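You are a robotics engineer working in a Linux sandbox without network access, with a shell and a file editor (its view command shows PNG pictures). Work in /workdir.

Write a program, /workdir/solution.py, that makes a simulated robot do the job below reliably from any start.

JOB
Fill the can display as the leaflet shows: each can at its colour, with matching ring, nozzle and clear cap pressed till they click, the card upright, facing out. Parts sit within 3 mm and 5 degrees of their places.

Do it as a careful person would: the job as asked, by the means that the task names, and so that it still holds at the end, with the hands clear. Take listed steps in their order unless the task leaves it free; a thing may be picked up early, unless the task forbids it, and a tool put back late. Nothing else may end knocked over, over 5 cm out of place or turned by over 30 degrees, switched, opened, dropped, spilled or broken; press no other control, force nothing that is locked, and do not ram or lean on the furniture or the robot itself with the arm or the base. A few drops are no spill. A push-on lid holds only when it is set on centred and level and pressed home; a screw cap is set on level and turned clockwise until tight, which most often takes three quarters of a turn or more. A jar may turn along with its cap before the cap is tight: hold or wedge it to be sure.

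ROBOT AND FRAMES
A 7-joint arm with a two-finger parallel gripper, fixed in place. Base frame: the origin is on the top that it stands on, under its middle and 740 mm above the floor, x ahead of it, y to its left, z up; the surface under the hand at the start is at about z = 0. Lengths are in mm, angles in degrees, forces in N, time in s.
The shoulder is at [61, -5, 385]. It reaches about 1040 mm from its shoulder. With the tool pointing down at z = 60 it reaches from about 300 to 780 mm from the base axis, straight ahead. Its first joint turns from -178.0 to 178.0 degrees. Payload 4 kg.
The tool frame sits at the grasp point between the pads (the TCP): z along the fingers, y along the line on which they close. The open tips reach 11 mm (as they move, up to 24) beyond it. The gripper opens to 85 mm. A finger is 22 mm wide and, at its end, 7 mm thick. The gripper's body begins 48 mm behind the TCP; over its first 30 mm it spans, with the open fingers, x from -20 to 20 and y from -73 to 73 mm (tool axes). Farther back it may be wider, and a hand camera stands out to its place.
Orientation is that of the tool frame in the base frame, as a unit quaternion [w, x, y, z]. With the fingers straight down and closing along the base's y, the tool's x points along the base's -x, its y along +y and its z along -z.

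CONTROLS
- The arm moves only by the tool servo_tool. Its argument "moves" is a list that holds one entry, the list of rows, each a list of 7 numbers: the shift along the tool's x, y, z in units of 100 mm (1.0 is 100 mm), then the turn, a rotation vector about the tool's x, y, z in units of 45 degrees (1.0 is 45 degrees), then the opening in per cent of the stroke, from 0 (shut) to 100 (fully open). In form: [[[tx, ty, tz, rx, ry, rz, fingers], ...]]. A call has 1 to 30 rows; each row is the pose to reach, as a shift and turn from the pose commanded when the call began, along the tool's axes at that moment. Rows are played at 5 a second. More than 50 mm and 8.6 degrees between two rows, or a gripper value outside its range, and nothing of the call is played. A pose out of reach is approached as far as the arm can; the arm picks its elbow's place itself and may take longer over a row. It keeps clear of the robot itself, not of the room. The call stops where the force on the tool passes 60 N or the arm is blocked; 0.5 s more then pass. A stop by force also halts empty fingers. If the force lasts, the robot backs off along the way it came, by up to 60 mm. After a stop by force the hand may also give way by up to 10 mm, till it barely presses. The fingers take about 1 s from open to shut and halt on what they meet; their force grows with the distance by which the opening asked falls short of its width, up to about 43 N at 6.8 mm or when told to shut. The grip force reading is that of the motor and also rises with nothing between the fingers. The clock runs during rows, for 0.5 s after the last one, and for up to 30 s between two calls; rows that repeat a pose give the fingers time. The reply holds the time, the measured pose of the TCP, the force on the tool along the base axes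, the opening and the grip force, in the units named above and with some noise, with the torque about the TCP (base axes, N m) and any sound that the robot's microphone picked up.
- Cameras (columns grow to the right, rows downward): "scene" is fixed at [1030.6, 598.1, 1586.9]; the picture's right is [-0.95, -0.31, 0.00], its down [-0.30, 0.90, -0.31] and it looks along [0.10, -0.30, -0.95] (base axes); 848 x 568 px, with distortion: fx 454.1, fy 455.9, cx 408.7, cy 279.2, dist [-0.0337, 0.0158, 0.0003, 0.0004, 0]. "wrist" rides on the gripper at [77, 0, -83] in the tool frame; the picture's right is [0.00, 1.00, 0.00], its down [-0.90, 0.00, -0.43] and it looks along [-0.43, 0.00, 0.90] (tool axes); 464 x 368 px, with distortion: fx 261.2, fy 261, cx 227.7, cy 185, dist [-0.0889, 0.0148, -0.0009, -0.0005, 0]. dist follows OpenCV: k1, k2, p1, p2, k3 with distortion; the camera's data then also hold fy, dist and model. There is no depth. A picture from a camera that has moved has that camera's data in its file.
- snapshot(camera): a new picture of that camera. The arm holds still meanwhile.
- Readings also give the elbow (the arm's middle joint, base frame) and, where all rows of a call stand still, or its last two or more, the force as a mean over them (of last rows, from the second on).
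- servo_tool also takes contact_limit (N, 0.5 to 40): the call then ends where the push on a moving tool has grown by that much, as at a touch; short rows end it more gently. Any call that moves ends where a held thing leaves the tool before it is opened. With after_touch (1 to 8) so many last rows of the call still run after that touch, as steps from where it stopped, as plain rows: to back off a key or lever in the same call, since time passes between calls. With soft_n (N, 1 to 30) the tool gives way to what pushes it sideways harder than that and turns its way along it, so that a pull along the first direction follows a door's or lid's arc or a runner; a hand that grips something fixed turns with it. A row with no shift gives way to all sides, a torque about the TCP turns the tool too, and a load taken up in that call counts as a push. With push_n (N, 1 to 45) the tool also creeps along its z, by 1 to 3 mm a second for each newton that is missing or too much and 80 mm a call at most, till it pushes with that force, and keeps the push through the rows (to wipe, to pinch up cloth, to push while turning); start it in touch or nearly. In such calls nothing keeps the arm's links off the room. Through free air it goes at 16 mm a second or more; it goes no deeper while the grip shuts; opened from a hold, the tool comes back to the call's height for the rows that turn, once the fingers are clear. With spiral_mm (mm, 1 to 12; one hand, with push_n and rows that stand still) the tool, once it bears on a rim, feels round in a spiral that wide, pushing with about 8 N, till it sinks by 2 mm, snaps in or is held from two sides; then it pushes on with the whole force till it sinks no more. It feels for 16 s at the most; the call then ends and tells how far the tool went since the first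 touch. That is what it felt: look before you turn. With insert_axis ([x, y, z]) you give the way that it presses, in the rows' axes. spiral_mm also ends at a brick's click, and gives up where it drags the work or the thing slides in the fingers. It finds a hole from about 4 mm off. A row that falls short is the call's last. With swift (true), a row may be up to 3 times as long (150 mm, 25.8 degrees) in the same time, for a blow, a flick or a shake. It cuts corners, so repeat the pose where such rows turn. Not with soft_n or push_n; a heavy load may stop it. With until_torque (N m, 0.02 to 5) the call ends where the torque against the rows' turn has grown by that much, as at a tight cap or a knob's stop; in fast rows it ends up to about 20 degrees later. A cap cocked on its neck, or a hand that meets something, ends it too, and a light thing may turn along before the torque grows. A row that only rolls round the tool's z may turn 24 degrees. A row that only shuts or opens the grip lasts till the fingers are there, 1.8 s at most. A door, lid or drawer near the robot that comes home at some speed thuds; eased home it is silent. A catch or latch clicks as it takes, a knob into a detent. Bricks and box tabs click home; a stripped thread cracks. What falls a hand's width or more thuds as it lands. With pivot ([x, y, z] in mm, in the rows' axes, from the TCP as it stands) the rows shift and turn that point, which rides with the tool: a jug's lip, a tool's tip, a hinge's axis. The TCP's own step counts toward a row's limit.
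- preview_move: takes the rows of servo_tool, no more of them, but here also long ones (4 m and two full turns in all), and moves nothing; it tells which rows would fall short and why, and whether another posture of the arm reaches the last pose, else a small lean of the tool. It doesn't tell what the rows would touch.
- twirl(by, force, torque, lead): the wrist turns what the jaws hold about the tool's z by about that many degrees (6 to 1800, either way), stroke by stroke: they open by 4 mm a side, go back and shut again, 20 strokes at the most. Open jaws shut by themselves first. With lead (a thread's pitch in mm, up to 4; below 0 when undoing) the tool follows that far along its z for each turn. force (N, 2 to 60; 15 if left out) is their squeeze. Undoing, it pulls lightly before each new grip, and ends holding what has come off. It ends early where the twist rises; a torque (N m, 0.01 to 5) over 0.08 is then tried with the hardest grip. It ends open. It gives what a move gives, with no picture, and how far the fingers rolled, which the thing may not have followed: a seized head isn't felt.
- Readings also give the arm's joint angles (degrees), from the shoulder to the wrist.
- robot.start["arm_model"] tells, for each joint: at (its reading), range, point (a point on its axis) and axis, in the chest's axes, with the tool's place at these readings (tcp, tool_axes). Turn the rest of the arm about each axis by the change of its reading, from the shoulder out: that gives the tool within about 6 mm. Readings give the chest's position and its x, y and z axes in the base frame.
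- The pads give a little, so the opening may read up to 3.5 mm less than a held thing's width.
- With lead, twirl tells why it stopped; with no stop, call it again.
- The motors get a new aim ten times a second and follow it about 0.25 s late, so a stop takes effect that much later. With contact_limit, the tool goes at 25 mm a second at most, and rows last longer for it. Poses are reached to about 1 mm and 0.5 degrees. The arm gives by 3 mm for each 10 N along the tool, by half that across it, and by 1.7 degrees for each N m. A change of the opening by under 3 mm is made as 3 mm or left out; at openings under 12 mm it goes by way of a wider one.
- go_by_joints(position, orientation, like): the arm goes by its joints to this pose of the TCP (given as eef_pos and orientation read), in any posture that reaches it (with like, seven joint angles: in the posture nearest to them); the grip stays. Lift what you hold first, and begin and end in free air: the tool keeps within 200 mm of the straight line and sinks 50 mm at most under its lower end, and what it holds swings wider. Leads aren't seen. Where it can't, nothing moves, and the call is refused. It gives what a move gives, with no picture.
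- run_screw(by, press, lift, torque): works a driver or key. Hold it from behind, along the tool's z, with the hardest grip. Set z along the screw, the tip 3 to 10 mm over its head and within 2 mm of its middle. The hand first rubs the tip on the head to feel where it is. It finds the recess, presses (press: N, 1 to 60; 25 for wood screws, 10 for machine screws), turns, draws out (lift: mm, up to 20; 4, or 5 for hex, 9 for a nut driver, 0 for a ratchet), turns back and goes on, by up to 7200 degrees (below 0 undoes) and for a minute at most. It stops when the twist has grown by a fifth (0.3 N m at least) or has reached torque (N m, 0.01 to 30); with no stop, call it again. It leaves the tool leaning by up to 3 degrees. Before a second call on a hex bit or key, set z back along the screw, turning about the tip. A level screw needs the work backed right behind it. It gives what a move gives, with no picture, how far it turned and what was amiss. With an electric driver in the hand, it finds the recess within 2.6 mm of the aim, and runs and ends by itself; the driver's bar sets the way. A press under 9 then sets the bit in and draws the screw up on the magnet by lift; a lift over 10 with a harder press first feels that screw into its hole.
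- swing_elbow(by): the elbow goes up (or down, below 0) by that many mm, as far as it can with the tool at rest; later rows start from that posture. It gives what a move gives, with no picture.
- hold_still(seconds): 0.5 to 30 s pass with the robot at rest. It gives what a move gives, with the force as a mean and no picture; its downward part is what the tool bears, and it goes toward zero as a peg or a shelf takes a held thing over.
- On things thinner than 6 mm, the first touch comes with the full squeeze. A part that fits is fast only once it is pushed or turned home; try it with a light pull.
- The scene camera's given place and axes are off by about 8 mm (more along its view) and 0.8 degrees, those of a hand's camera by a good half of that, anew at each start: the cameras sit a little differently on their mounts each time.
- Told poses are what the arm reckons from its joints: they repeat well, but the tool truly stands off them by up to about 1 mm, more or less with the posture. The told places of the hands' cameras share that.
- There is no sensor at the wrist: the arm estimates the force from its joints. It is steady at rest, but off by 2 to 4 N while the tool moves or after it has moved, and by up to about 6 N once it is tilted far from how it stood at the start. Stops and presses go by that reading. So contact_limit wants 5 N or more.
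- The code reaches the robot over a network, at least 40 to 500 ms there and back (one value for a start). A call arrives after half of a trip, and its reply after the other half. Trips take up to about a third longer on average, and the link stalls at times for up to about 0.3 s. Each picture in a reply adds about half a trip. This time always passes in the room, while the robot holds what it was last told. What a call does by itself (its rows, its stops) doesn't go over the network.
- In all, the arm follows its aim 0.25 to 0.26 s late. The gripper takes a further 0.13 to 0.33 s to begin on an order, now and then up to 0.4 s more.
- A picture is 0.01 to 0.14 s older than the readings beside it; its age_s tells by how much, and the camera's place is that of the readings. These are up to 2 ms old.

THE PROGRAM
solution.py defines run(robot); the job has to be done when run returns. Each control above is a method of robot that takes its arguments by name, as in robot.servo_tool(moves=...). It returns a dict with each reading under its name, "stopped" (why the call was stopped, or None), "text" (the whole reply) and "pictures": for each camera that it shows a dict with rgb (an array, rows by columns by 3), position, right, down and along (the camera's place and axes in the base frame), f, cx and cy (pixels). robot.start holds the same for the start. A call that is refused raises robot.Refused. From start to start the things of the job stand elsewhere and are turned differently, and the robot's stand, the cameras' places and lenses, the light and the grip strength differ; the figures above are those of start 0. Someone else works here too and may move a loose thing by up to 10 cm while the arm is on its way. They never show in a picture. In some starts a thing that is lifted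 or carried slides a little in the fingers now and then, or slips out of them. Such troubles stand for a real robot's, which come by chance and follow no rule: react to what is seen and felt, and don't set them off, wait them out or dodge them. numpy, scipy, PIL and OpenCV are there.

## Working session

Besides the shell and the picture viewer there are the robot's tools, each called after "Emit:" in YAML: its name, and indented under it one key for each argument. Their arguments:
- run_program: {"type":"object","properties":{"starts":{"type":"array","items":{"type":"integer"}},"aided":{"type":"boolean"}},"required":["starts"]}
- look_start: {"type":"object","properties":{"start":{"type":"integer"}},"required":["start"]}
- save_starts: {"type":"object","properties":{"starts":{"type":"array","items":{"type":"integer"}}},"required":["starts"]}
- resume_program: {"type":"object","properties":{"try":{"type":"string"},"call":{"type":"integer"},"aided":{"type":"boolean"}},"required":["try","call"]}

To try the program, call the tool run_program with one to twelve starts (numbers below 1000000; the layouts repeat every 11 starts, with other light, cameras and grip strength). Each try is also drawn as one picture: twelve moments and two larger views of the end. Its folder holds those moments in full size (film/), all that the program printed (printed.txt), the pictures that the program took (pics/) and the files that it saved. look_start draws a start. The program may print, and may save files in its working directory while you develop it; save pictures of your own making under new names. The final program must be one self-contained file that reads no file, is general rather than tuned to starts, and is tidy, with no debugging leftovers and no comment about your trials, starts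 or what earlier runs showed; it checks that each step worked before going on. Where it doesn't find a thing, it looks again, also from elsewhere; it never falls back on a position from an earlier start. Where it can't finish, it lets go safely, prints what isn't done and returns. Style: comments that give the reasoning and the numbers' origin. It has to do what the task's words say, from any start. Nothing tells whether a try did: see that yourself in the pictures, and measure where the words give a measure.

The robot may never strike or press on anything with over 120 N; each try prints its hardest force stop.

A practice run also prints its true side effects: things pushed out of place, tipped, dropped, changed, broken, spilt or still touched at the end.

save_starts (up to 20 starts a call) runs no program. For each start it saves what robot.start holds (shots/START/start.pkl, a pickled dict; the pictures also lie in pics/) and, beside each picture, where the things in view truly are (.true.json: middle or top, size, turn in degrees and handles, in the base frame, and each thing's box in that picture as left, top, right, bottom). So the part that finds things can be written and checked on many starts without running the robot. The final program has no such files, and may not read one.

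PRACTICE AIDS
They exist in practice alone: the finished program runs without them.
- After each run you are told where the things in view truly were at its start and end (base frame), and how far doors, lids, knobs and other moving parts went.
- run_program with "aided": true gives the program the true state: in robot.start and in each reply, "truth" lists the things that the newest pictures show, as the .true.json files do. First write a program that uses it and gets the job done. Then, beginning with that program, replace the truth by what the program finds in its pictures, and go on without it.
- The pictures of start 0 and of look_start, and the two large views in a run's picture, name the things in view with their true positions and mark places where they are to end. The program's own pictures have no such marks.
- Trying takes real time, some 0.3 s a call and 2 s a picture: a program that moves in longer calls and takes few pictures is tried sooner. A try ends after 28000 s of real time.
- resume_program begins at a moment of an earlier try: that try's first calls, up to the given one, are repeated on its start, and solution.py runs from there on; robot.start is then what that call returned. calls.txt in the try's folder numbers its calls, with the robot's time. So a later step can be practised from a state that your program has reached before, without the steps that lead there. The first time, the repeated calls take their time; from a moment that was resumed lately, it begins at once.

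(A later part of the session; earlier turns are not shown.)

```bash
cd /workdir/my; sed -n 420,560p src/h_job.py; cat src/f_arm.py; cat src/z_debug.py
```

```text
    def insert(self, part, in_holder, first_view):
        """Feel the part into its place and leave it there. Return False if it will not go in with
        this grip; if the holder has moved, the part just stays in the hand."""
        arm, scene, views = self.arm, self.scene, [first_view]
        clicks, lift = arm.clicks, (part.entry + 12) * Z
        for peck in PECKS if part.round else PECKS[:3]:
            arm.reach(shifted(self.hand_for(scene.home(part) @ in_holder), lift))
            views.append(arm.look())
            self.check_grip(views[-1])
            if not self.check_display(views, part.pocket):
                arm.rise(HOVER)
                return True
            # A touch may shift the holder, so only the next picture counts after it.
            views, home = [], scene.home(part)
            tool = shifted(self.hand_for(home @ in_holder), home[:3, :2] @ peck)
            arm.reach(shifted(tool, lift))
            if part.round or self.lead_card_in(tool):
                arm.feel(shifted(tool, -7 * Z))
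            is_in = arm.T[2, 3] - tool[2, 3] < part.engaged
            fast = arm.clicks > clicks or is_in and (not part.snaps or arm.press(22))
            if fast or arm.T[2, 3] - tool[2, 3] < min(part.engaged, 5):
                self.leave(part, fast)
                return True
            arm.reach(shifted(tool, lift))
        arm.rise(HOVER)
        return False

    def lead_card_in(self, tool):
        """The slot is only 1.4 mm longer than the card, and chamfered only along its sides. So the card is
        tipped, one corner goes in well short of the slot's end and slides up to it, and the other follows."""
        arm = self.arm

        def tipped(along, lift):
            return tool @ arm.grip @ pose([along, 0, lift], about(Y, 4)) @ inv(arm.grip)

        arm.reach(tipped(-2.5, 22))
        if arm.feel(tipped(-2.5, 9.5)):
            return False
        arm.feel(tipped(1, 9.5))
        return not arm.feel(tipped(.7, 3))

    def leave(self, part, fast):
        """Let go of a part that is in its place, and make sure that it is."""
        arm, scene = self.arm, self.scene
        arm.release()
        part.T = scene.home(part)
        part.sunk, part.along = max(scene.holder.height - part.seat_z, 0), part.T[:3, 0]
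        arm.rise(max(part.top - arm.T[2, 3] + 45, 50))
        if not fast:
            self.press_home(part)
        part.seated = True
        views = [arm.look()]
        self.check_display(views, part.pocket)
        if not part.snaps and (scene.gone(part, views) or part is scene.card and not self.card_is_home()):
            part.seated = False
            raise Trouble(f'the {part.name} did not stay in its place')

    def card_is_home(self):
        """Look at the card from in front, and measure how deep and how level it stands in its slot."""
        scene, card = self.scene, self.scene.card
        views = self.look_at(card.centre, 220, 2, [card], side=-.6 * card.T[:3, 1])
        scene.fit(scene.display(), views, 2 * SLIDE)
        home = scene.home(card)
        scene.fit([card], views, [1.5, .7, 3, 1.5, 2, 0], home[:3, :3])
        scene.face_card(views)
        lean, tilt, yaw = abs(turn_between(home, card.T))
        return (scene.presence(card, views)[0] > card.evident and (card.T - home)[2, 3] < 3
                and tilt < 2.5 and max(lean, yaw) < 6)

    def press_home(self, part):
        """A weak grip slides on a part before it clicks; then the fingertips press on its top instead."""
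        arm = self.arm
        opening = 25 if isinstance(part, Ring) else 0       # astride the valve cup, or together
        arm.fingers(opening)
        heading = np.degrees(np.arctan2(arm.T[1, 1], arm.T[0, 1])) - 90
        tool = pose(part.T[:3, 3] + (part.height + fingertip(opening)) * Z, downward(heading))
        clicks = arm.clicks
        arm.reach(shifted(tool, 30 * Z))
        arm.reach(shifted(tool, 12 * Z))
        there = arm.feel(shifted(tool, -7 * Z))
        clicked = arm.clicks > clicks or there and arm.press(35)
        arm.rise(50)
        arm.fingers(STROKE)
        if not (there or clicked):
            part.last_seen, part.T = part.centre * [1, 1, 0], None
            raise Trouble(f'the {part.name} fell off its can')
        if not clicked:
            raise Trouble(f'the {part.name} did not click')

    # -- the whole

    def fit_part(self, part):
        # In its place the holder has a presence of 0.9 or more; pushed along its length, of up to 0.8.
        may_insert, self.holder_shows = True, .82
        for _ in range(7):
            try:
                if not self.arm.load:
                    may_insert = self.pick(part)
                self.deliver(part, may_insert)
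            except Trouble as trouble:
                print(f'{trouble}; trying again')
            if part.seated:
                return
        raise Trouble(f'the {part.name} could not be fitted')

    def fill(self):
        scene = self.scene
        self.survey()
        for kind in (Can, Ring, Nozzle, Cap, Card):
            # The nearest first, since the hand leans over them to reach the farther ones.
            parts = sorted((p for p in scene.parts if isinstance(p, kind)),
                           key=lambda p: np.inf if p.T is None else norm((p.centre - SHOULDER)[:2]))
            for part, pocket in zip(parts, COLOURS):
                if kind in (Nozzle, Cap):
                    part.pocket = pocket
                self.fit_part(part)

    def withdraw(self):
        """Put down what is still in the hand, and lift the hand clear of everything."""
        arm = self.arm
        if arm.load:
            _, tool, above = self.planner.bring(arm.load, arm.grip, False)
            arm.travel(above)
            arm.feel(shifted(tool, -7 * Z))
            arm.release()
        arm.rise(max(280 - arm.T[2, 3], 0))


def run(robot):
    job = Job(robot)
    try:
        job.fill()
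    except (Trouble, Halt, robot.Refused) as trouble:
        print(f'Stopped: {trouble}.')
    try:
        job.withdraw()
    except (Trouble, Halt, robot.Refused) as trouble:
        print(f'The hand may not be clear: {trouble}.')
    left = [part.name for part in job.scene.parts if not part.seated]
    print('Not done: ' + ', '.join(left) + '.' if left else 'The display is filled.')


# ------------------------------------------------------------------------------------ moving

STROKE = 85
TOUCH = 7           # the force estimate is off by up to 4 N in motion, so a touch must be firmer than that
BERTH = 45          # the room that the arm leaves round things on its way


class Dropped(Trouble):
    """The part is no longer between the fingers."""


class Arm:
    """Moves the robot, clear of all that the scene holds. T is the tool's measured pose and aim the
    commanded one; the load is the part in the fingers, and grip its pose in the tool frame."""

    def __init__(self, robot, scene):
        self.robot, self.scene = robot, scene
        self.load = self.grip = None
        self.asked = 100
        self.clicks = 0
        self.unknown_below = 290        # until they are found, things may reach as high as the leaflet
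        self.note(robot.start)

    def note(self, reply, aim=None):
        w, *xyz = reply['orientation']
        self.T = pose(reply['eef_pos'], Rotation.from_quat([*xyz, w]).as_matrix())
        self.aim = self.T if aim is None or reply.get('stopped') else aim
        self.joints, self.opening = np.array(reply['joint angles']), reply['opening']
        self.force = np.array(reply.get('mean force', reply['force']))
        self.clicks += any(sound in str(reply.get('heard')) for sound in ('snap', 'click'))
        # The pads give by up to 3.5 mm.
        if self.load and self.opening < max(self.load.width - 4, self.load.width * .4):
            part, self.load = self.load, None
            part.last_seen, part.along = self.T[:3, 3] * [1, 1, 0], (self.T @ self.grip)[:3, 0]
            raise Dropped(f'the {part.name} slipped out of the fingers')
        return reply.get('stopped')

    def look(self):
        view = View(self.scene.camera, self.robot.snapshot(camera='wrist')['pictures']['wrist'], self.opening)
        if self.load:
            held = copy.copy(self.load)
            held.T = view.tool @ self.grip
            view.held = [held]
        return view

    # -- room

    def clearance(self, joints, opening=None, loaded=True, ignore=(), floor=0):
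        """The least gap between the arm, in each of these postures, and anything else."""
        balls = hand_balls(self.opening if opening is None else opening)
        if loaded and self.load:
            balls = np.vstack([balls, np.c_[apply(self.grip, self.load.balls()[:, :3]), self.load.balls()[:, 3]]])
        tools, elbows, wrists = forward(joints)
        forearm = np.stack([wrists + (elbows - wrists) * k for k in (0, .25, .5)], 1)
        centres = np.concatenate([apply(tools, balls[:, :3]), forearm], 1)
        radii = np.r_[balls[:, 3], [52] * 3]
        below = [centres[..., 2] - max(floor, self.unknown_below)] + [b.distance(centres) for b in self.scene.boards]
        gaps = np.min(below, 0) - radii
        # The height of a surface is known far better than the place of a thing.
        gaps = np.minimum(gaps * 8, gaps + 14)
        if self.scene.table is not None:
            gaps = np.minimum(gaps, self.scene.inside_room(centres) - radii)
        low, high = centres.min((0, 1)), centres.max((0, 1))
        for thing in self.scene.known(ignore) + ROBOT:
            if norm(thing.centre - thing.centre.clip(low, high)) < norm(thing.size) + 52 + BERTH:
                gaps = np.minimum(gaps, thing.distance(centres) - radii)
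        return gaps.min(1)

    def raised(self, joints):
        """The posture itself and higher ones like it, drawn in where the arm is too short."""
        T = forward(joints)[0]
        inward = (SHOULDER - T[:3, 3]) * [1, 1, 0]
        result = [joints]
        for rise in (50, 120, 200, 300):
            options = postures(shifted(T, rise * Z + np.outer([0, .08, .16, .25, -.2, -.5], inward)))
            for pair in options:
                change = np.nan_to_num(abs(pair - joints).max(1), nan=np.inf)
                if change.min() < 100:
                    result.append(pair[change.argmin()])
                    break
        return result

    def route(self, goal):
        """The shortest chain of straight joint moves that keeps its berth, less near its two ends."""
        ends = np.array([self.joints, goal])
        end_places, end_gaps = forward(ends)[0][:, :3, 3], self.clearance(ends)
        nodes = self.raised(self.joints), self.raised(goal)
        checked = {}

        def lack(a, b):
            key = a.tobytes(), b.tobytes()
            if key not in checked:
                path = np.linspace(a, b, int(abs(b - a).max() / 2.5) + 2)
                away = norm(forward(path)[0][:, None, :3, 3] - end_places, axis=-1)
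                wanted = np.minimum((end_gaps * .8 + away * .2).min(1), BERTH)
                gaps = self.clearance(path)
                checked[key] = np.inf if gaps.min() < min(5, end_gaps.min() - 2) else (wanted - gaps).max()
            return checked[key]

        # With the upper arm upright and the forearm level, the hand is above everything.
        hubs = ends.copy()
        hubs[:, 1:4] = 5, 0, 85
        chains = [[self.joints] + [a] * (i > 0) + list(hubs[via]) + [b] * (j > 0) + [goal]
                  for (i, a), (j, b) in itertools.product(*map(enumerate, nodes)) for via in ([], [0], [1], [0, 1])]
        chains.sort(key=lambda chain: (abs(np.diff(chain, axis=0)).max(1) + 25).sum())
        best, least = None, np.inf
        for chain in chains:
            worst = max(lack(a, b) for a, b in zip(chain, chain[1:]))
            if worst < least:
                best, least = chain, worst
            if least <= 0:
                break
        if best is None:
            raise Trouble('no clear way for the arm')
        return best

    # -- moves

    def travel(self, goal):
        """Go to a posture, round whatever is in the way."""
        chain = self.route(goal)
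        for a, b in zip(chain, chain[1:]):
            # go_by_joints leaves the straight joint move where its arc is too wide, so swings go in pieces.
            for joints in np.linspace(a, b, int((abs(b - a) / [65, 50, 90, 60, 170, 90, 340]).max()) + 2)[1:]:
                T = forward(joints)[0]
                *xyz, w = Rotation.from_matrix(T[:3, :3]).as_quat().tolist()
                try:
                    stopped = self.note(self.robot.go_by_joints(
                        position=T[:3, 3].tolist(), orientation=[w, *xyz], like=joints.tolist()), T)
                except self.robot.Refused:
                    stopped = self.follow(forward(np.linspace(self.joints, joints, 6)[1:])[0])
                if norm(self.force) > 20 or 'force' in str(stopped) or 'blocked' in str(stopped):
                    raise Halt('the arm ran into something')
                if stopped or norm(self.T[:3, 3] - T[:3, 3]) > 25:
                    raise Trouble(f'the arm did not get through ({stopped})')

    def play(self, poses, **options):
        rows = [[*(inv(self.aim) @ T)[:3, 3] / 100, *turn_between(self.aim, T) / 45, self.asked] for T in poses]
        return self.note(self.robot.servo_tool(moves=[np.array(rows).tolist()], **options), poses[-1])

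    def follow(self, corners, step=40, rest=1, **options):
        """Go along straight lines through poses, and rest there for some rows as the motors catch up."""
        poses = []
        for a, b in zip([self.aim, *corners], corners):
            shift, turn = b[:3, 3] - a[:3, 3], turn_between(a, b)
            count = int(max(norm(shift) / step, norm(turn) / 7)) + 1
            poses += [pose(a[:3, 3] + shift * k, a[:3, :3] @ spin(turn * k)) for k in np.arange(1, count + 1) / count]
        while len(poses) + rest > 30:
            stopped = self.play(poses[:20], **options)
            if stopped:
                return stopped
            poses = poses[20:]
        return self.play(poses + poses[-1:] * rest, **options)

    def reach(self, T):
        """Go straight to a pose. Each new aim is missed by up to 0.5 mm along each axis, at random,
        so only a larger miss is worth correcting."""
        start, rest = self.aim, self.force
        for _ in range(3):
            stopped = self.follow([T], step=25, rest=2)
            if abs(self.T - T)[:3, 3].max() < 1 and norm(turn_between(self.T, T)) < 1:
                return
            self.aim = self.T
            if stopped or norm(self.force - rest) > TOUCH + 2:
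                self.follow([start], step=25)
                raise Trouble('the hand met something on its way')
        if norm((self.T - T)[:3, 3]) > 4:
            raise Trouble('the hand fell short of its place')

    def rise(self, by):
        self.follow([shifted(self.aim, by * Z)], step=25)

    def feel(self, T):
        """Move slowly to a pose, and tell whether something was touched on the way."""
        start = self.aim
        touched = bool(self.follow([T], step=4, rest=2, contact_limit=TOUCH))
        if touched:
            # The aim stays on the line, as far along as the tool got.
            way = (T - start)[:3, 3]
            self.aim = pose(start[:3, 3] + way * (way @ (self.T - start)[:3, 3]) / (way @ way), T[:3, :3])
        return touched

    def press(self, force):
        """Push straight down till a click or that force, then take the load off. Tell if it clicked."""
        clicks = self.clicks
        self.play([self.aim] * 3)
        start, rest = self.aim, self.force[2]
        while self.clicks == clicks and self.force[2] - rest < force and self.aim[2, 3] > start[2, 3] - 30:
            # The arm gives 1 mm for 1.7 N, and partly sideways, which would drag the light holder along.
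            sideways = (.7 * (start - self.T)[:2, 3]).clip(-1, 1)
            if self.play([shifted(self.aim, [*sideways, -2.5])] * 3):
                break
        self.play([shifted(start, (self.T - start)[2, 3] * Z)] * 3)
        return self.clicks > clicks

    def fingers(self, opening):
        self.asked = min(100 * opening / STROKE, 100)
        self.play([self.aim] * 2)

    def take(self, part):
        """Shut the fingers on a part where the scene has it."""
        self.fingers(0)
        if not max(part.width - 4, part.width * .4) < self.opening < part.width + 3:
            self.fingers(part.width + 2 * PLAY)
            raise Trouble(f'the fingers did not close on the {part.name}')
        self.load, self.grip = part, squared(inv(self.T) @ part.T, part)
        part.T, part.sunk = None, 0

    def release(self, play=6):
        part, self.load = self.load, None
        part.T = self.T @ self.grip
        self.fingers(part.width + 2 * play)


def squared(grip, part):
    """A part's pose in the tool frame, as flat pads leave it: in the middle and square to them."""
    pitch = np.degrees(np.arctan2(grip[0, 2], grip[2, 2]))
    facing = 180 * (not part.round and grip[1, 1] < 0)
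    return pose(grip[:3, 3] * [1, 0, 1], about(Y, pitch) @ about(Z, facing))
# ===== development only =====
import os, pickle, time, traceback
np.set_printoptions(suppress=True, precision=1, linewidth=200)
cv2.setNumThreads(1)
_MAXT=12
_MODE=open('/workdir/my/mode.txt').read().split()
class _D: troubles=0; calls=0; t=0; depth=0; truth=None; states={}; job=None; f=None; pic=0; cands=[]
def log(*a):
    if _D.f is None: _D.f=open('log.txt','a')
    print('%4d %6.1f c%4.0f '%(_D.calls,_D.t,time.process_time())+' '*_D.depth, *a, file=_D.f, flush=True)
class _Robot:
    def __init__(s, r): s._r=r; s.start=r.start; s.Refused=r.Refused
    def __getattr__(s, n):
        def call(**k):
            try: r=getattr(s._r,n)(**k)
            except s.Refused as e:
                _D.calls+=1; log('REFUSED',n,e); raise
            _D.calls+=1; _D.t=r.get('time',_D.t)
            if r.get('truth') is not None and n=='snapshot': _D.truth=r['truth']
            if n=='snapshot': _D.pic=_D.calls; log('pic',_D.calls)
            else:
                log('.',n[:5],len(k['moves'][0]) if 'moves' in k else '', 'T' if 'contact_limit' in k else '',np.array(r['eef_pos']),'F',np.array(r.get('mean force',r['force'])),'op',r['opening'],'g',r['gripper_force'],
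                    'q',np.round(r['joint angles']).astype(int) if n[0]=='g' else '', r['stopped'] or '', r.get('heard') or '')
            return r
        return call
def _name(n):
    for a,b in ((' pocket',''),(' colour',''),('spray ',''),('clear over',''),('can display ',''),('display ','')): n=n.replace(a,b)
    return n
def _true(p,T=None):
    if _D.truth is None: return ''
    T=p.T if T is None else T
    if T is None: return 'lost'
    tr=_D.truth; 
    if isinstance(tr,dict): tr=tr.get('things') or [t for v in tr.values() for t in (v['things'] if isinstance(v,dict) else v)]
    c=[t for t in tr if _name(t['name'])==p.name]
    if not c: return 'nt'
    ce=T[:3,3]+T[:3,2]*p.height/2
    t=min(c,key=lambda t:norm(ce-t['centre']))
    dy='' if p.round else ' dyaw%.1f'%((np.degrees(np.arctan2(T[1,0],T[0,0]))-t['yaw']+180)%360-180)
    return 'ERR %s tilt %.0f/%.0f%s'%(ce-t['centre'],angle_from_up(T[:3,2]),t.get('tilt',0),dy)
def _desc(p,T=None):
    T=p.T if T is None else T
    if T is None: return p.name+' None'
    return '%s %s t%.0f y%.0f %s'%(p.name,T[:3,3]+T[:3,2]*p.height/2,angle_from_up(T[:3,2]),np.degrees(np.arctan2(T[1,0],T[0,0])),_true(p,T))
def _wrap(cls,name,after=None,enter=True):
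    if not hasattr(cls,name): return
    f=getattr(cls,name)
    def g(self,*a,**k):
        if enter: log('>',name,*[x.name if isinstance(x,Thing) else x for x in a if isinstance(x,(Thing,str,int,float))]); _D.depth+=1
        try: r=f(self,*a,**k)
        except Trouble as e:
            if not hasattr(e,'told'):
                e.told=1; log('!! TROUBLE',e); _D.troubles+=1
                if _D.troubles>=_MAXT: raise RuntimeError('too many troubles')
            raise
        finally: _D.depth-=enter
        if after: after(self,r,*a)
        return r
    setattr(cls,name,g)
def _snap(sc):
    return dict(offset=sc.camera.offset,tint=copy.copy(sc.camera.table_tint),table=sc.table and (sc.table.T,tuple(sc.table.size)),boards=[(b.T,tuple(b.size)) for b in sc.boards],
                things=[{k:copy.deepcopy(v) for k,v in vars(t).items() if k!='original'} for t in (sc.leaflet,sc.holder,*sc.parts)])
def _restore(sc,s):
    sc.camera.offset,sc.camera.table_tint,sc.table=s['offset'],s['tint'],Thing('table',*s['table']); sc.boards=[Thing('board',T,z) for T,z in s['boards']]
    for t,d in zip((sc.leaflet,sc.holder,*sc.parts),s['things']): vars(t).update(d)
def _fit(sc,r,things,views,*a):
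    s=_snap(sc)
    for v in views[-3:]: _D.states[v.n]=dict(s,opening=v.opening,subject=things[0].name,held=[(h.name,h.T) for h in v.held])
def _look(arm,v): v.n=_D.pic; _D.states[v.n]=dict(_snap(arm.scene),opening=v.opening,subject=None,held=[(h.name,h.T) for h in v.held])
def _dump(): pickle.dump(_D.states,open('states.pkl','wb'))
def _lean(T): return 'lean%.0f head%.0f'%(angle_from_up(-T[:3,2]),np.degrees(np.arctan2(T[1,1],T[0,1]))-90)
_wrap(Scene,'fit',_fit,False); _wrap(Arm,'look',_look,False)
_wrap(Scene,'calibrate',lambda s,r,*a:log('offset',s.camera.offset[:3,3],turn_between(np.eye(4),s.camera.offset),_desc(s.holder)),False)
_wrap(Scene,'find',lambda s,r,p,*a:log('find',[_desc(q) for q in s.parts if q.name==p.name and not q.seated]),False)
_wrap(Scene,'locate',None,False)
Scene.report_candidate=lambda s,p,pl,score,pr,vi: pr>.3 and log('   cand',p.name,p.centre.round(),'t%.0f s%.0f p%.2f v%.1f'%(angle_from_up(p.T[:3,2]),score,pr,vi))
Scene.report_merit=lambda s,m: log('leaflet',m*100,s.leaflet.T[:2,3])
_wrap(Job,'card_is_home',lambda j,r:log('card home',r,_desc(j.scene.card),(inv(j.scene.home(j.scene.card))@j.scene.card.T)[:3,3]))
Job.report_grip=lambda j,P,sc,v: log('gripfit',' | '.join('%s p%.0f s%s'%((inv(P[0])@T)[[0,2],3],turn_between(P[0],T)[1],s.round()) for T,s in zip(P,sc.T)))
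for n in 'survey sweep search search_holder find_again pick deliver set_down regrip_card insert leave press_home withdraw drag_card turn_card tip_card_up lay_card_down'.split(): _wrap(Job,n)
_wrap(Job,'lead_card_in',lambda j,r,*a:log('led',r))
_wrap(Job,'inspect',lambda j,r,p:log('=',_desc(p),'pres',[round(float(j.scene.presence(p,[v])[0]),2) for v in r]))
_wrap(Job,'check_place',lambda j,r,p,v:log('place',_desc(p),'pres %.2f %.2f'%j.scene.presence(p,v[-1:])),False)
_wrap(Job,'check_grip',lambda j,r,v:log('grip',j.arm.grip[:3,3],'pitch %.1f'%np.degrees(np.arctan2(j.arm.grip[0,2],j.arm.grip[2,2])),_desc(j.arm.load,v.tool@j.arm.grip)),False)
_wrap(Job,'check_display',lambda j,r,v,pk:log('display',r,_desc(j.scene.holder),'pres %.2f %.2f'%j.scene.presence(j.scene.holder,v[-1:]),[_desc(p) for p in j.scene.stack(pk)[:1]]),False)
_wrap(Planner,'take',lambda s,r,p,*a:a or r[1] is None or log('take c%.1f'%r[0],r[1][:3,3],_lean(r[1]),'q',r[2].round()),False)
_wrap(Planner,'bring',lambda s,r,p,*a:log('bring',r[0],r[1][:3,3],_lean(r[1]),'q',r[2].round()),False)
_wrap(Arm,'take',lambda s,r,p:log('took',s.grip[:3,3],'pitch %.1f'%np.degrees(np.arctan2(s.grip[0,2],s.grip[2,2]))),False)
_wrap(Arm,'press',lambda s,r,*a:log('pressed',r),False)
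_fp=Job.fit_part
def _fit_part(j,p):
    if p.seated: return
    pickle.dump(dict(_snap(j.scene),asked=j.arm.asked),open('ck_%d.pkl'%_D.calls,'wb')); _dump()
    log('#### PART',p.name,p.pocket); _fp(j,p)
Job.fit_part=_fit_part
def _report(j):
    for p in j.scene.known([j.scene.leaflet]): log('SURVEY',_desc(p))
    log('SURVEY lost',[p.name for p in j.scene.parts if p.T is None])
_wrap(Job,'survey',lambda j,r:_report(j),False)
if 'survey' in _MODE:
    def _fill(j):
        j.survey(); _dump()
        for p in j.scene.parts[3:]:
            try: j.inspect(p)
            except Trouble: pass
    Job.fill=_fill
_run=run
def run(robot):
    r=_Robot(robot); _D.t=robot.start['time']
    if robot.start['time']>1:
        path=min((l.split() for l in open('/workdir/my/resume.txt') if l.strip()),key=lambda l:abs(float(l[1])-robot.start['time']))[0]; _D.calls=int(path.split('_')[-1][:-4])
        def survey(j):
            s=pickle.load(open(path,'rb')); _restore(j.scene,s); j.arm.asked=s['asked']; j.arm.unknown_below=0
        Job.survey=survey
    try: _run(r)
    except Exception:
        log(traceback.format_exc()); print(traceback.format_exc()[-200:])
    finally: _dump(); log('END')
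```

```bash
cd /workdir/my; cat src/a_geometry.py src/b_things.py src/c_armmodel.py
```

```text
"""Fill the can display: cans, rings, nozzles, caps and last the card, in the leaflet's order.

Everything is found with the wrist camera, by laying the outlines of known shapes over its
pictures. Lengths are in mm, angles in degrees, forces in N; poses are 4x4 matrices in the base
frame, and most functions take whole stacks of them at once.
"""
import copy
import itertools

import cv2
import numpy as np
from numpy.linalg import inv, norm
from scipy.spatial.transform import Rotation

X, Y, Z = np.eye(3)
HEADINGS = np.arange(0, 360, 15)
RANDOM = np.random.default_rng(0)


class Trouble(Exception):
    """A step did not work out, but may be tried again; the message says which."""


class Halt(Exception):
    """It is not safe, or of no use, to go on."""


# ---------------------------------------------------------------------------------- geometry

def pose(place=(0, 0, 0), axes=np.eye(3)):
    place, axes = np.asarray(place, float), np.asarray(axes, float)
    T = np.zeros(np.broadcast_shapes(place.shape[:-1], axes.shape[:-2]) + (4, 4))
    T[..., :3, :3], T[..., :3, 3], T[..., 3, 3] = axes, place, 1
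    return T


def spin(vector):
    """The rotation matrix of a rotation vector."""
    vector = np.asarray(vector, float)
    axes = Rotation.from_rotvec(vector.reshape(-1, 3), degrees=True).as_matrix()
    return axes.reshape(vector.shape[:-1] + (3, 3))


def about(axis, angle):
    return spin(np.multiply.outer(angle, axis))


def turn_between(A, B):
    """The rotation vector from pose A to pose B, in A's axes."""
    return Rotation.from_matrix(A[:3, :3].T @ B[:3, :3]).as_rotvec(degrees=True)


def downward(heading, lean=0):
    """Tool axes with the fingers down and the camera looking towards the heading. The lean
    swings the fingers that way too, about the line on which they close."""
    return about(Z, heading) @ about(-Y, lean) @ np.diag([-1., 1, -1])


def apply(T, points):
    return points @ np.swapaxes(T[..., :3, :3], -1, -2) + T[..., None, :3, 3]


def shifted(T, by):
    return pose(T[..., :3, 3] + by, T[..., :3, :3])


def angle_from_up(direction):
    return np.degrees(np.arccos(np.clip(direction[..., 2], -1, 1)))


def heading_of(T):
    """The direction of a pose's x axis, seen from above."""
    return np.degrees(np.arctan2(T[1, 0], T[0, 0]))


def grid(*values):
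    """All combinations of the given values, as one flat array for each of them."""
    return [a.ravel() for a in np.meshgrid(*values, indexing='ij')]


def climb(score, spread, x, rounds, tries):
    """Maximise a score of stacked vectors by the cross-entropy method: try a random cloud round x,
    move to its best sixth and take that sixth's shape for the next cloud."""
    shape = np.diag(spread)
    for _ in range(rounds):
        steps = RANDOM.standard_normal((tries, len(x))) @ shape
        steps[0] = 0
        best = steps[np.argsort(-score(x + steps))[:tries // 6]]
        x = x + best.mean(0)
        shape = np.linalg.qr(np.vstack([best * .85 / len(best) ** .5, shape * .4]), mode='r')
    return x


# ------------------------------------------------------------------------------------ things
# All sizes were measured in close pictures, to about 0.3 mm. An outline is a list of
# (points, cue): a line that runs anticlockwise round a region as the eye sees it, and the cue
# (see View.edges) by which that region stands out. Eyes are given in the thing's own frame.

COLOURS = ('red', 'yellow', 'green', 'blue')
POCKET_X = dict(zip(COLOURS, (-108, -36, 36, 108)))
SLIDE = np.array([1, 1, 0, 0, 0, .3])       # how a thing may be off that stands flat: x, y and yaw


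def rectangle(x, y, length, width, z, steps):
    corners = np.array([[-1, -1], [1, -1], [1, 1], [-1, 1], [-1, -1]]) * [length, width] / 2
    sides = [np.linspace(*corners[i:i + 2], steps[i % 2], endpoint=False) for i in range(4)]
    line = np.vstack(sides + [corners[:1]]) + [x, y]
    return np.c_[line, np.full(len(line), z)]


def cylindrical(radius, angle, z):
    return np.stack(np.broadcast_arrays(radius * np.cos(angle), radius * np.sin(angle), z), -1)


def arc(eyes, radius, z, half=180, steps=16):
    """That part of a circle round the axis which lies within half degrees of the eye's side."""
    angles = np.radians(half * np.linspace(-1, 1, steps + 1))
    return cylindrical(radius, np.arctan2(eyes[:, 1:2], eyes[:, :1]) + angles, z)


def sleeve(eyes, r0, z0, r1, z1, ends=True):
    """The outline of a cone's wall from z0 to z1, with or without its end faces."""
    height = eyes[:, 2:]
    off_axis = np.hypot(eyes[:, :1], eyes[:, 1:2]) + 1e-9
    half = np.arccos(np.clip((r0 + (r1 - r0) * (height - z0) / (z1 - z0)) / off_axis, -1, 1))
    # An end face that is in view is bounded by its far arc, a hidden one by its near arc.
    low = 2 * half - 2 * np.pi * (ends & (height < z0))
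    high = 2 * np.pi * (ends & (height > z1)) - 2 * half
    along, up = np.arange(12) / 12, np.arange(3) / 3
    angle = np.hstack([low * along - half, half + 0 * up, high * along + half, 0 * up - half, -half])
    level = np.r_[0 * along, up, 1 + 0 * along, 1 - up, 0]
    return cylindrical(r0 + (r1 - r0) * level, np.arctan2(eyes[:, 1:2], eyes[:, :1]) + angle,
                       z0 + (z1 - z0) * level)


class Thing:
    """A rigid box or cylinder. Its frame T lies in the middle of its underside, z up through it."""
    round = seated = False
    # The least Scene.presence that counts. Real things give 0.6 to 1 and bare places 0.2; the plainer a
    # thing's outline, the more it gets from the edges of other things.
    evident = .4

    def __init__(self, name, T=None, size=None, colour=None):
        self.name, self.T, self.colour = name, T, colour
        self.size = np.array(size or self.size, float)
        self.width, self.height = self.size[1:]

    @property
    def centre(self):
        return self.T[:3, 3] + self.T[:3, 2] * self.height / 2

    @property
    def top(self):
        return apply(self.T, self.skin())[:, 2].max()

    def marks(self, eyes):
        """Those lines of its outline that tell it from other things."""
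        return [(line, cue) for line, cue in self.outline(eyes) if cue in TINTS]

    def shows_from(self, eye):
        return norm(eye - self.centre) < 400

    def leeway(self, reach):
        """How far a fit may take it along and about the base axes, from a start that is this near."""
        return reach * SLIDE

    def skin(self):
        """Points whose hull is the thing."""
        if self.round:
            angle, z = grid(np.radians(np.arange(0, 360, 22.5)), [0, self.height])
            return cylindrical(self.width / 2, angle, z)
        return np.stack(grid(np.linspace(-.5, .5, 7), np.linspace(-.5, .5, 3), [0, 1]), -1) * self.size

    def beyond(self, x, y, z):
        """How far points in its own frame lie outside each of its pairs of faces."""
        ends = abs(z - self.height / 2) - self.height / 2
        if self.round:
            return np.hypot(x, y) - self.width / 2, ends
        return abs(x) - self.size[0] / 2, abs(y) - self.width / 2, ends

    def distance(self, points, T=None):
        local = apply(inv(self.T if T is None else T), points)
        beyond = np.array(self.beyond(*np.moveaxis(local, -1, 0)))
        return norm(np.maximum(beyond, 0), axis=0) + np.minimum(beyond.max(0), 0)


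class Holder(Thing):
    size = (300, 105, 30)

    def outline(self, eyes):
        patches = [(rectangle(x, -21, 48, 18, 30.3, (4, 2)), colour) for colour, x in POCKET_X.items()]
        return patches + [(rectangle(0, 0, 300, 105, 30, (16, 6)), 'any')]


class Leaflet(Thing):
    """An A3 sheet that leans back by 30 degrees over a foot plate; T lies under its lower edge."""
    size = (422, 195, 268)
    SHEET = pose([0, 0, 7], about(X, 59.5))
    PRINT = apply(SHEET, np.stack(grid(np.linspace(-200, 200, 24), np.linspace(10, 290, 17), [0]), -1))

    def outline(self, eyes):
        return [(apply(self.SHEET, rectangle(0, 150.5, 421, 301, 0, (10, 7))), 'paper')]

    def skin(self):
        x, y = grid(np.linspace(-213, 213, 15), np.linspace(0, 1, 11))
        return np.vstack([apply(self.SHEET, np.c_[x, 304 * y, 0 * y]), np.c_[x, self.width * y, 0 * y]])

    def beyond(self, x, y, z):
        return abs(x) - 211, y - self.width, z - self.height, (z - 7) * .508 - y * .862


class Part(Thing):
    """A thing to be fitted.

    seat: its place in the holder's frame.   short: how far above that the hand is to bring it.
    entry: how much higher still it meets its mate.   engaged: resting no higher than this, it is in.
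    snaps: it needs a push.
    holds: heights for the grip, best first.   wall: the heights between which pads can bear on it.
    bearing: how much of that makes a firm grip.
    """
    round = snaps = True
    short = sunk = 0        # sunk: how much of it is hidden in the holder just now

    def __init__(self, kind, colour=None):
        super().__init__(f'{colour} {kind}' if colour else kind, colour=colour)
        self.pocket, self.last_seen, self.along = colour, None, X       # along: its x axis when last seen
        self.missed_at, self.shunned = [], []       # where it was looked for in vain; hand poses that failed
        self.pivot = 41 if kind == 'can' else self.height / 2       # the middle of what shows best

    @property
    def seat(self):
        return pose([POCKET_X[self.pocket], 18, self.seat_z])

    @property
    def toppled(self):
        return bool(self.T[2, 2] < .7)

    @property
    def lying(self):
        return bool(abs(self.T[2, 2]) < .7)

    @property
    def needs_standing(self):
        """Standing it up first shows which way up it is, and allows a grip that is firm enough for the push."""
        return self.snaps and self.toppled

    @property
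    def telling(self):
        """The line, if any, along which to look at it: which way up a lying part is shows only at its ends."""
        return self.T[:3, 2] * (self.snaps and self.lying)

    def leeway(self, reach):
        return [reach, reach, 2, 6, 6, 6]

    def wrong_way_up(self, view, eye):
        """A vote, for parts whose outline is much the same either way up."""
        return 0

    def balls(self):
        """The part as balls (x, y, z, radius), for carrying it past other things."""
        radius = self.width / 2 if self.round else 8
        x, z = grid([0] if self.round else np.linspace(-48, 48, 5),
                    np.linspace(radius * .7, self.height - radius * .7, 4))
        return np.c_[x, 0 * x, z, np.full(len(x), radius * 1.15)]


class Can(Part):
    size = (45, 45, 125)
    seat_z, entry, engaged, snaps = 8, 22, 10, False
    holds, wall, bearing = (84, 60, 35), (2, 100), 28

    def outline(self, eyes):
        lowest = max(self.sunk, 3)
        shoulder = sleeve(eyes, 22.5, 79, 22.5, 101)[:, 12:]
        return [(sleeve(eyes, 22.5, lowest, 22.5, 79, ends=False), self.colour),    # the label
                (arc(eyes, 22.5, 96.5, 60, 6), 'bright'),                           # over its black band
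                (shoulder, 'any'), (shoulder[:, 3:-3], 'white'),
                (arc(eyes, 10.7, 117.8, steps=12), 'any')]                          # the valve cup

    def shows_from(self, eye):
        """Seen at a glancing angle, the label only mirrors the table."""
        x, y, z = apply(inv(self.T), eye[None])[0]
        return super().shows_from(eye) and np.hypot(x, y) - 22.5 > .25 * abs(z - 50)

    def paint(self, eyes):
        """Places that have its colour."""
        return np.hstack([arc(eyes, 22.5, z, 50, 4) for z in (28, 40, 52, 64, 74)])

    def skin(self):
        body = super().skin()
        return np.vstack([body * [1, 1, 104 / 125], body * [.5, .5, 1]])

    def beyond(self, x, y, z):
        # The last face cuts the corner off between the shoulder and the valve.
        return (*super().beyond(x, y, z), (np.hypot(x, y) - 22.5) * .8 + (z - 104) * .6)


class Ring(Part):
    size, evident = (39, 39, 12), .5
    seat_z, entry, engaged = 112.5, 21, 7
    holds, wall, bearing = (6,), (0, 11), 9

    def outline(self, eyes):
        above = eyes[:, 2:] > 6
        # Of the bore's far end, an arc shows through its near end: the shorter, the more slanting the view.
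        slant = np.hypot(eyes[:, :1], eyes[:, 1:2]) / (abs(eyes[:, 2:] - 6) + 1e-9)
        half = np.degrees(np.arccos(np.minimum(slant * 12 / 23, 1))) * np.where(above, -.8, .8)
        return [(sleeve(eyes, 19.2, 0, 18.3, 11.2), self.colour),
                (arc(eyes, 11.5, 12. * above), 'any'),
                (arc(-eyes, 12.4, 12. * ~above, half, 4), self.colour),
                (arc(eyes, 19.2 - above, 11.4 * above, 60, 6), 'any')]

    def paint(self, eyes):
        """The top may be blown out by the light; the wall shows only from the side."""
        top, wall = arc(eyes, 15, 12. * (eyes[:, 2:] > 6), steps=8), arc(eyes, 18.7, 5, 60, 8)
        return np.hstack([top, wall]) if norm(eyes[0, :2]) > .5 * abs(eyes[0, 2]) else top


class Nozzle(Part):
    size, evident = (14.8, 14.8, 16), .55
    seat_z, entry, engaged = 126, 7.5, 12
    holds, wall, bearing = (9,), (0, 15.5), 12

    def outline(self, eyes):
        body, end = sleeve(eyes, 7.4, 0, 7.4, 15.3), 16. * (eyes[:, 2:] > 8)
        return [(body, 'white'), (body, 'any'), (arc(eyes, 6.7, end, 80, 6), 'any')]

    def marks(self, eyes):
        # Of a standing one only the top is sure to catch the light.
        return super().marks(eyes) if self.lying else [(arc(eyes, 6.7, 16 * (not self.toppled)), 'white')]

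    def leeway(self, reach):
        return [reach, reach, 2, 0, 0, 6]           # too small to tell a tilt by, or to rest tilted

    def shading(self):
        """Places on it, their normals and how bright they should be: the more so the more they face up."""
        angle, z = grid(np.radians(HEADINGS), [4, 12])
        points = np.vstack([cylindrical(7.4, angle, z), cylindrical(4.5, angle, 16 * (z > 8))])
        normals = np.vstack([cylindrical(1, angle, 0), cylindrical(0, angle, np.sign(z - 8))]) @ self.T[:3, :3].T
        return apply(self.T, points), normals, .65 + .35 * normals[:, 2]

    def wrong_way_up(self, view, eye):
        """The light varies by under 0.05 of its mean over the plain top, and by 0.1 to 0.4 over the
        underside, where the bore is."""
        facing = (eye[2] - 8) / norm(eye - 8 * Z)
        end = cylindrical(*grid([0, 1.5, 3, 4.2], np.radians(HEADINGS[::3])), 16 * (facing > 0))
        light = view.tints(apply(self.T, end))[2]
        return facing ** 3 * np.clip(light.std() / light.mean() - .08, -.06, .06)


class Cap(Part):
    size, evident = (46.4, 46.4, 39), .6
    seat_z, entry, engaged = 108.5, 34, 11
    holds, wall, bearing = (28, 20), (0, 37), 22

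    def outline(self, eyes):
        return [(sleeve(eyes, 23.1, 0, 23.1, 37.5), 'clear'),
                (arc(eyes, 21.8, 39. * (eyes[:, 2:] > 20), 70, 6), 'any')]


class Card(Part):
    """Its printed, purple face looks along its -y; the back and the edges are white."""
    size, evident, round = (110, 4, 65), .75, False
    # The hand does not fit any deeper between the caps, so the card slides the last bit down its slot.
    seat_z, short, entry, engaged, snaps = 8, 12, 10, -2, False
    holds, wall, bearing = (59,), (0, 65), 12

    @property
    def seat(self):
        return pose([0, -40, self.seat_z])

    @property
    def telling(self):
        return self.T[:3, 1] * (not self.lying)

    def leeway(self, reach):
        askew = self.lying or self.sunk > 0
        return [2 * reach, 2 * reach, 2 * askew, 3 * askew, 3 * askew, 5]

    def corners(self, eyes):
        """Round its silhouette: the corners are low on faces in view, and at the top on hidden ones."""
        left, right, face = np.where([eyes[:, 0] > -55, eyes[:, 0] < 55, abs(eyes[:, 1]) < 2], 65., self.sunk)
        top = np.full(len(eyes), 65.)
        z = np.stack([top, top, right, right, face, face, left, left, top], 1)
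        x, y = np.array([[-1, 1, 1, 1, 1, -1, -1, -1, -1], [-1, -1, -1, 1, 1, 1, 1, -1, -1]]) * [[55], [2.1]]
        return np.stack(np.broadcast_arrays(x, y, z), -1)

    def outline(self, eyes):
        side = np.sign(eyes[:, None, 1:2])
        if self.lying:
            return [(rectangle(0, 32.5, 110, 65, 2, (6, 4))[:, [0, 2, 1]] * (side * Y + X + Z), 'any')]
        corners = self.corners(eyes) * (side * Y + X + Z)
        top = rectangle(0, 0, 110, 4.4, 65, (8, 1)) * (side * (X + Y) + Z)
        sides = [np.linspace(corners[:, i], corners[:, i + 1], steps, endpoint=False, axis=1)
                 for i, steps in enumerate((6, 4, 1, 4, 6, 4, 1, 4))]
        # The upper edge is brighter than all behind it, but not always than the face in front of it.
        return [(top[:, :9], 'edge'), (top[:, 8:], 'any'), (np.hstack(sides + [corners[:, -1:]]), 'any')]

    marks = outline

    def ends(self, eyes):
        """The short edges: seen edge-on, they alone tell where it is along its length. An end face in
        shade shows only by its upper edge, one in the light only by its lower edge."""
        lower = [self.corners(eyes)[:, i:i + 2] for i in (2, 6)]
        return [(line, 'edge') for line in lower + [line * [1, 1, 0] + 65 * Z for line in lower]]


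# ------------------------------------------------------------------------- the arm as a model
# Links and ranges are those of robot.start['arm_model'], set out for the arm standing straight up.

SHOULDER = np.array([60, 0, 384.8])
UPPER_ARM, FOREARM, WRIST_TO_TCP = 420.8, 314.4, 309.5
JOINT_AXES = (Z, Y, -Z, Y, -Z, Y, -Z)
# The first two joints keep the arm in front, since the robot's mast stands behind the shoulder.
JOINT_LOW = np.array([-97, -8, -170, 8, -168, -112, -168])
JOINT_HIGH = np.array([97, 122, 170, 141, 168, 112, 168])
CAMERA = pose([77, 0, -83.7], about(-Y, 25.5) @ about(Z, 90))
# The plate that carries the arm, the foot under it and the arm's first link, as the wrist camera shows them.
ROBOT = [Thing('plate', pose([15, 47, 68]), (214, 340, 37)), Thing('foot', pose(), (224, 224, 68)),
         Thing('column', pose([60, 0, 0]), (96, 96, 440))]


def forward(joints):
    """The tool's pose, and the places of the elbow and the wrist."""
    axes, chain = np.eye(3), []
    for i, axis in enumerate(JOINT_AXES):
        axes = axes @ about(axis, joints[..., i])
        chain.append(axes[..., 2])
    elbow = SHOULDER + UPPER_ARM * chain[1]
    wrist = elbow + FOREARM * chain[3]
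    return pose(wrist + WRIST_TO_TCP * chain[5], axes @ about(Z, 180)), elbow, wrist


def postures(T):
    """The two sets of joint angles (the wrist bent either way) that reach a pose with the elbow
    straight up, or NaN. They stand along the last axis but one."""
    x, y, z = np.moveaxis(T[..., :3, 3] - WRIST_TO_TCP * T[..., :3, 2] - SHOULDER, -1, 0)
    cosine = (x * x + y * y + z * z - UPPER_ARM ** 2 - FOREARM ** 2) / (2 * UPPER_ARM * FOREARM)
    bend = np.arccos(np.clip(cosine, -1, 1))
    pitch = np.arctan2(np.hypot(x, y), z) - np.arctan2(np.sin(bend), UPPER_ARM / FOREARM + np.cos(bend))
    swing, pitch, bend = np.degrees([np.arctan2(y, x), pitch, bend])
    rest = about(-Y, pitch + bend) @ about(-Z, swing) @ T[..., :3, :3] @ about(Z, 180)
    twist = -np.degrees(np.arctan2(rest[..., 1, 2], rest[..., 0, 2]))
    roll = -np.degrees(np.arctan2(rest[..., 2, 1], -rest[..., 2, 0]))
    one = np.stack([swing, pitch, 0 * x, bend, twist, angle_from_up(rest[..., 2]), roll], -1)
    both = np.stack([one, one * [1, 1, 1, 1, 1, -1, 1] + [0, 0, 0, 0, 180, 0, 180]], -2)
    both = (both + 180) % 360 - 180
    both[((both < JOINT_LOW) | (both > JOINT_HIGH)).any(-1)] = np.nan
    return both


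def strain(joints):
    """A cost for postures near a joint's end or a singularity, where straight moves and the force
    estimate go wrong. About 1 is worth avoiding; unreachable is infinite."""
    to_end = np.minimum(joints - JOINT_LOW, JOINT_HIGH - joints)
    cost = (np.maximum(1 - to_end / [20, 12, 20, 16, 40, 15, 40], 0) ** 2).sum(-1) * 2
    cost += np.maximum(1 - abs(joints[..., 5]) / 20, 0) + abs(joints[..., [4, 6]]).sum(-1) / 600
    return np.nan_to_num(cost, nan=np.inf, posinf=np.inf)


def easiest(T):
    """The least strained posture for each pose, and its strain."""
    both = postures(T)
    cost = strain(both)
    return np.take_along_axis(both, cost.argmin(-1)[..., None, None], -2)[..., 0, :], cost.min(-1)


def knuckle(opening):
    """The y and z of a finger's inner joint: it rides on a 57.5 mm link from (13.2, -77.5) and lies
    7.5 mm outside the pad. The fingertip is 44.5 mm further along z."""
    y = opening / 2 + 7.5
    return y, (57.5 ** 2 - (y - 13.2) ** 2) ** .5 - 77.5


def fingertip(opening):
    return knuckle(opening)[1] + 44.5


def hand_balls(opening, pads=True):
    """The hand as balls (x, y, z, radius) in the tool frame."""
    y, z = knuckle(opening)
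    swing = np.arctan2(z + 77.5, y - 13.2) - np.radians(55)
    elbow = np.array([30.6, -83.5]) + 31.7 * np.array([np.cos(swing), np.sin(swing)])
    joint = np.array([y + 18, z - 6.5])
    finger = [(x, *p, 8) for p in np.linspace(joint, elbow, 5) for x in (-5.5, 5.5)]
    finger += [(x, *p, 6) for p in np.linspace([y, z], [13.2, -77.5], 3)[:2] for x in (-13.5, 0, 13.5)]
    finger += [(x, y + 8, z + 2, 8) for x in (-5.5, 5.5)]
    if pads:
        finger += [(x, y - 7.5 + r, z + dz, r) for r, dz in ((3.5, 41), (4, 33), (5.5, 24), (6.5, 14))
                   for x in (r - 11, 0, 11 - r)]
    finger = np.array(finger)
    body = [(0, -22, -72, 22), (0, 22, -72, 22), (0, 0, -72, 24), (0, -48, -85, 16), (0, 48, -85, 16),
            (0, 0, -100, 40), (0, 0, -130, 42), (0, 0, -165, 47), (0, 0, -210, 47), (0, 0, -260, 50),
            (-38, 0, -102, 26), (82, 0, -101, 22), (58, 0, -115, 20),        # plug and camera
            (56, -26, -153, 28), (56, 26, -153, 28)]                         # the arm's own camera bar
    return np.vstack([finger, finger * [1, -1, 1, 1], body])
```

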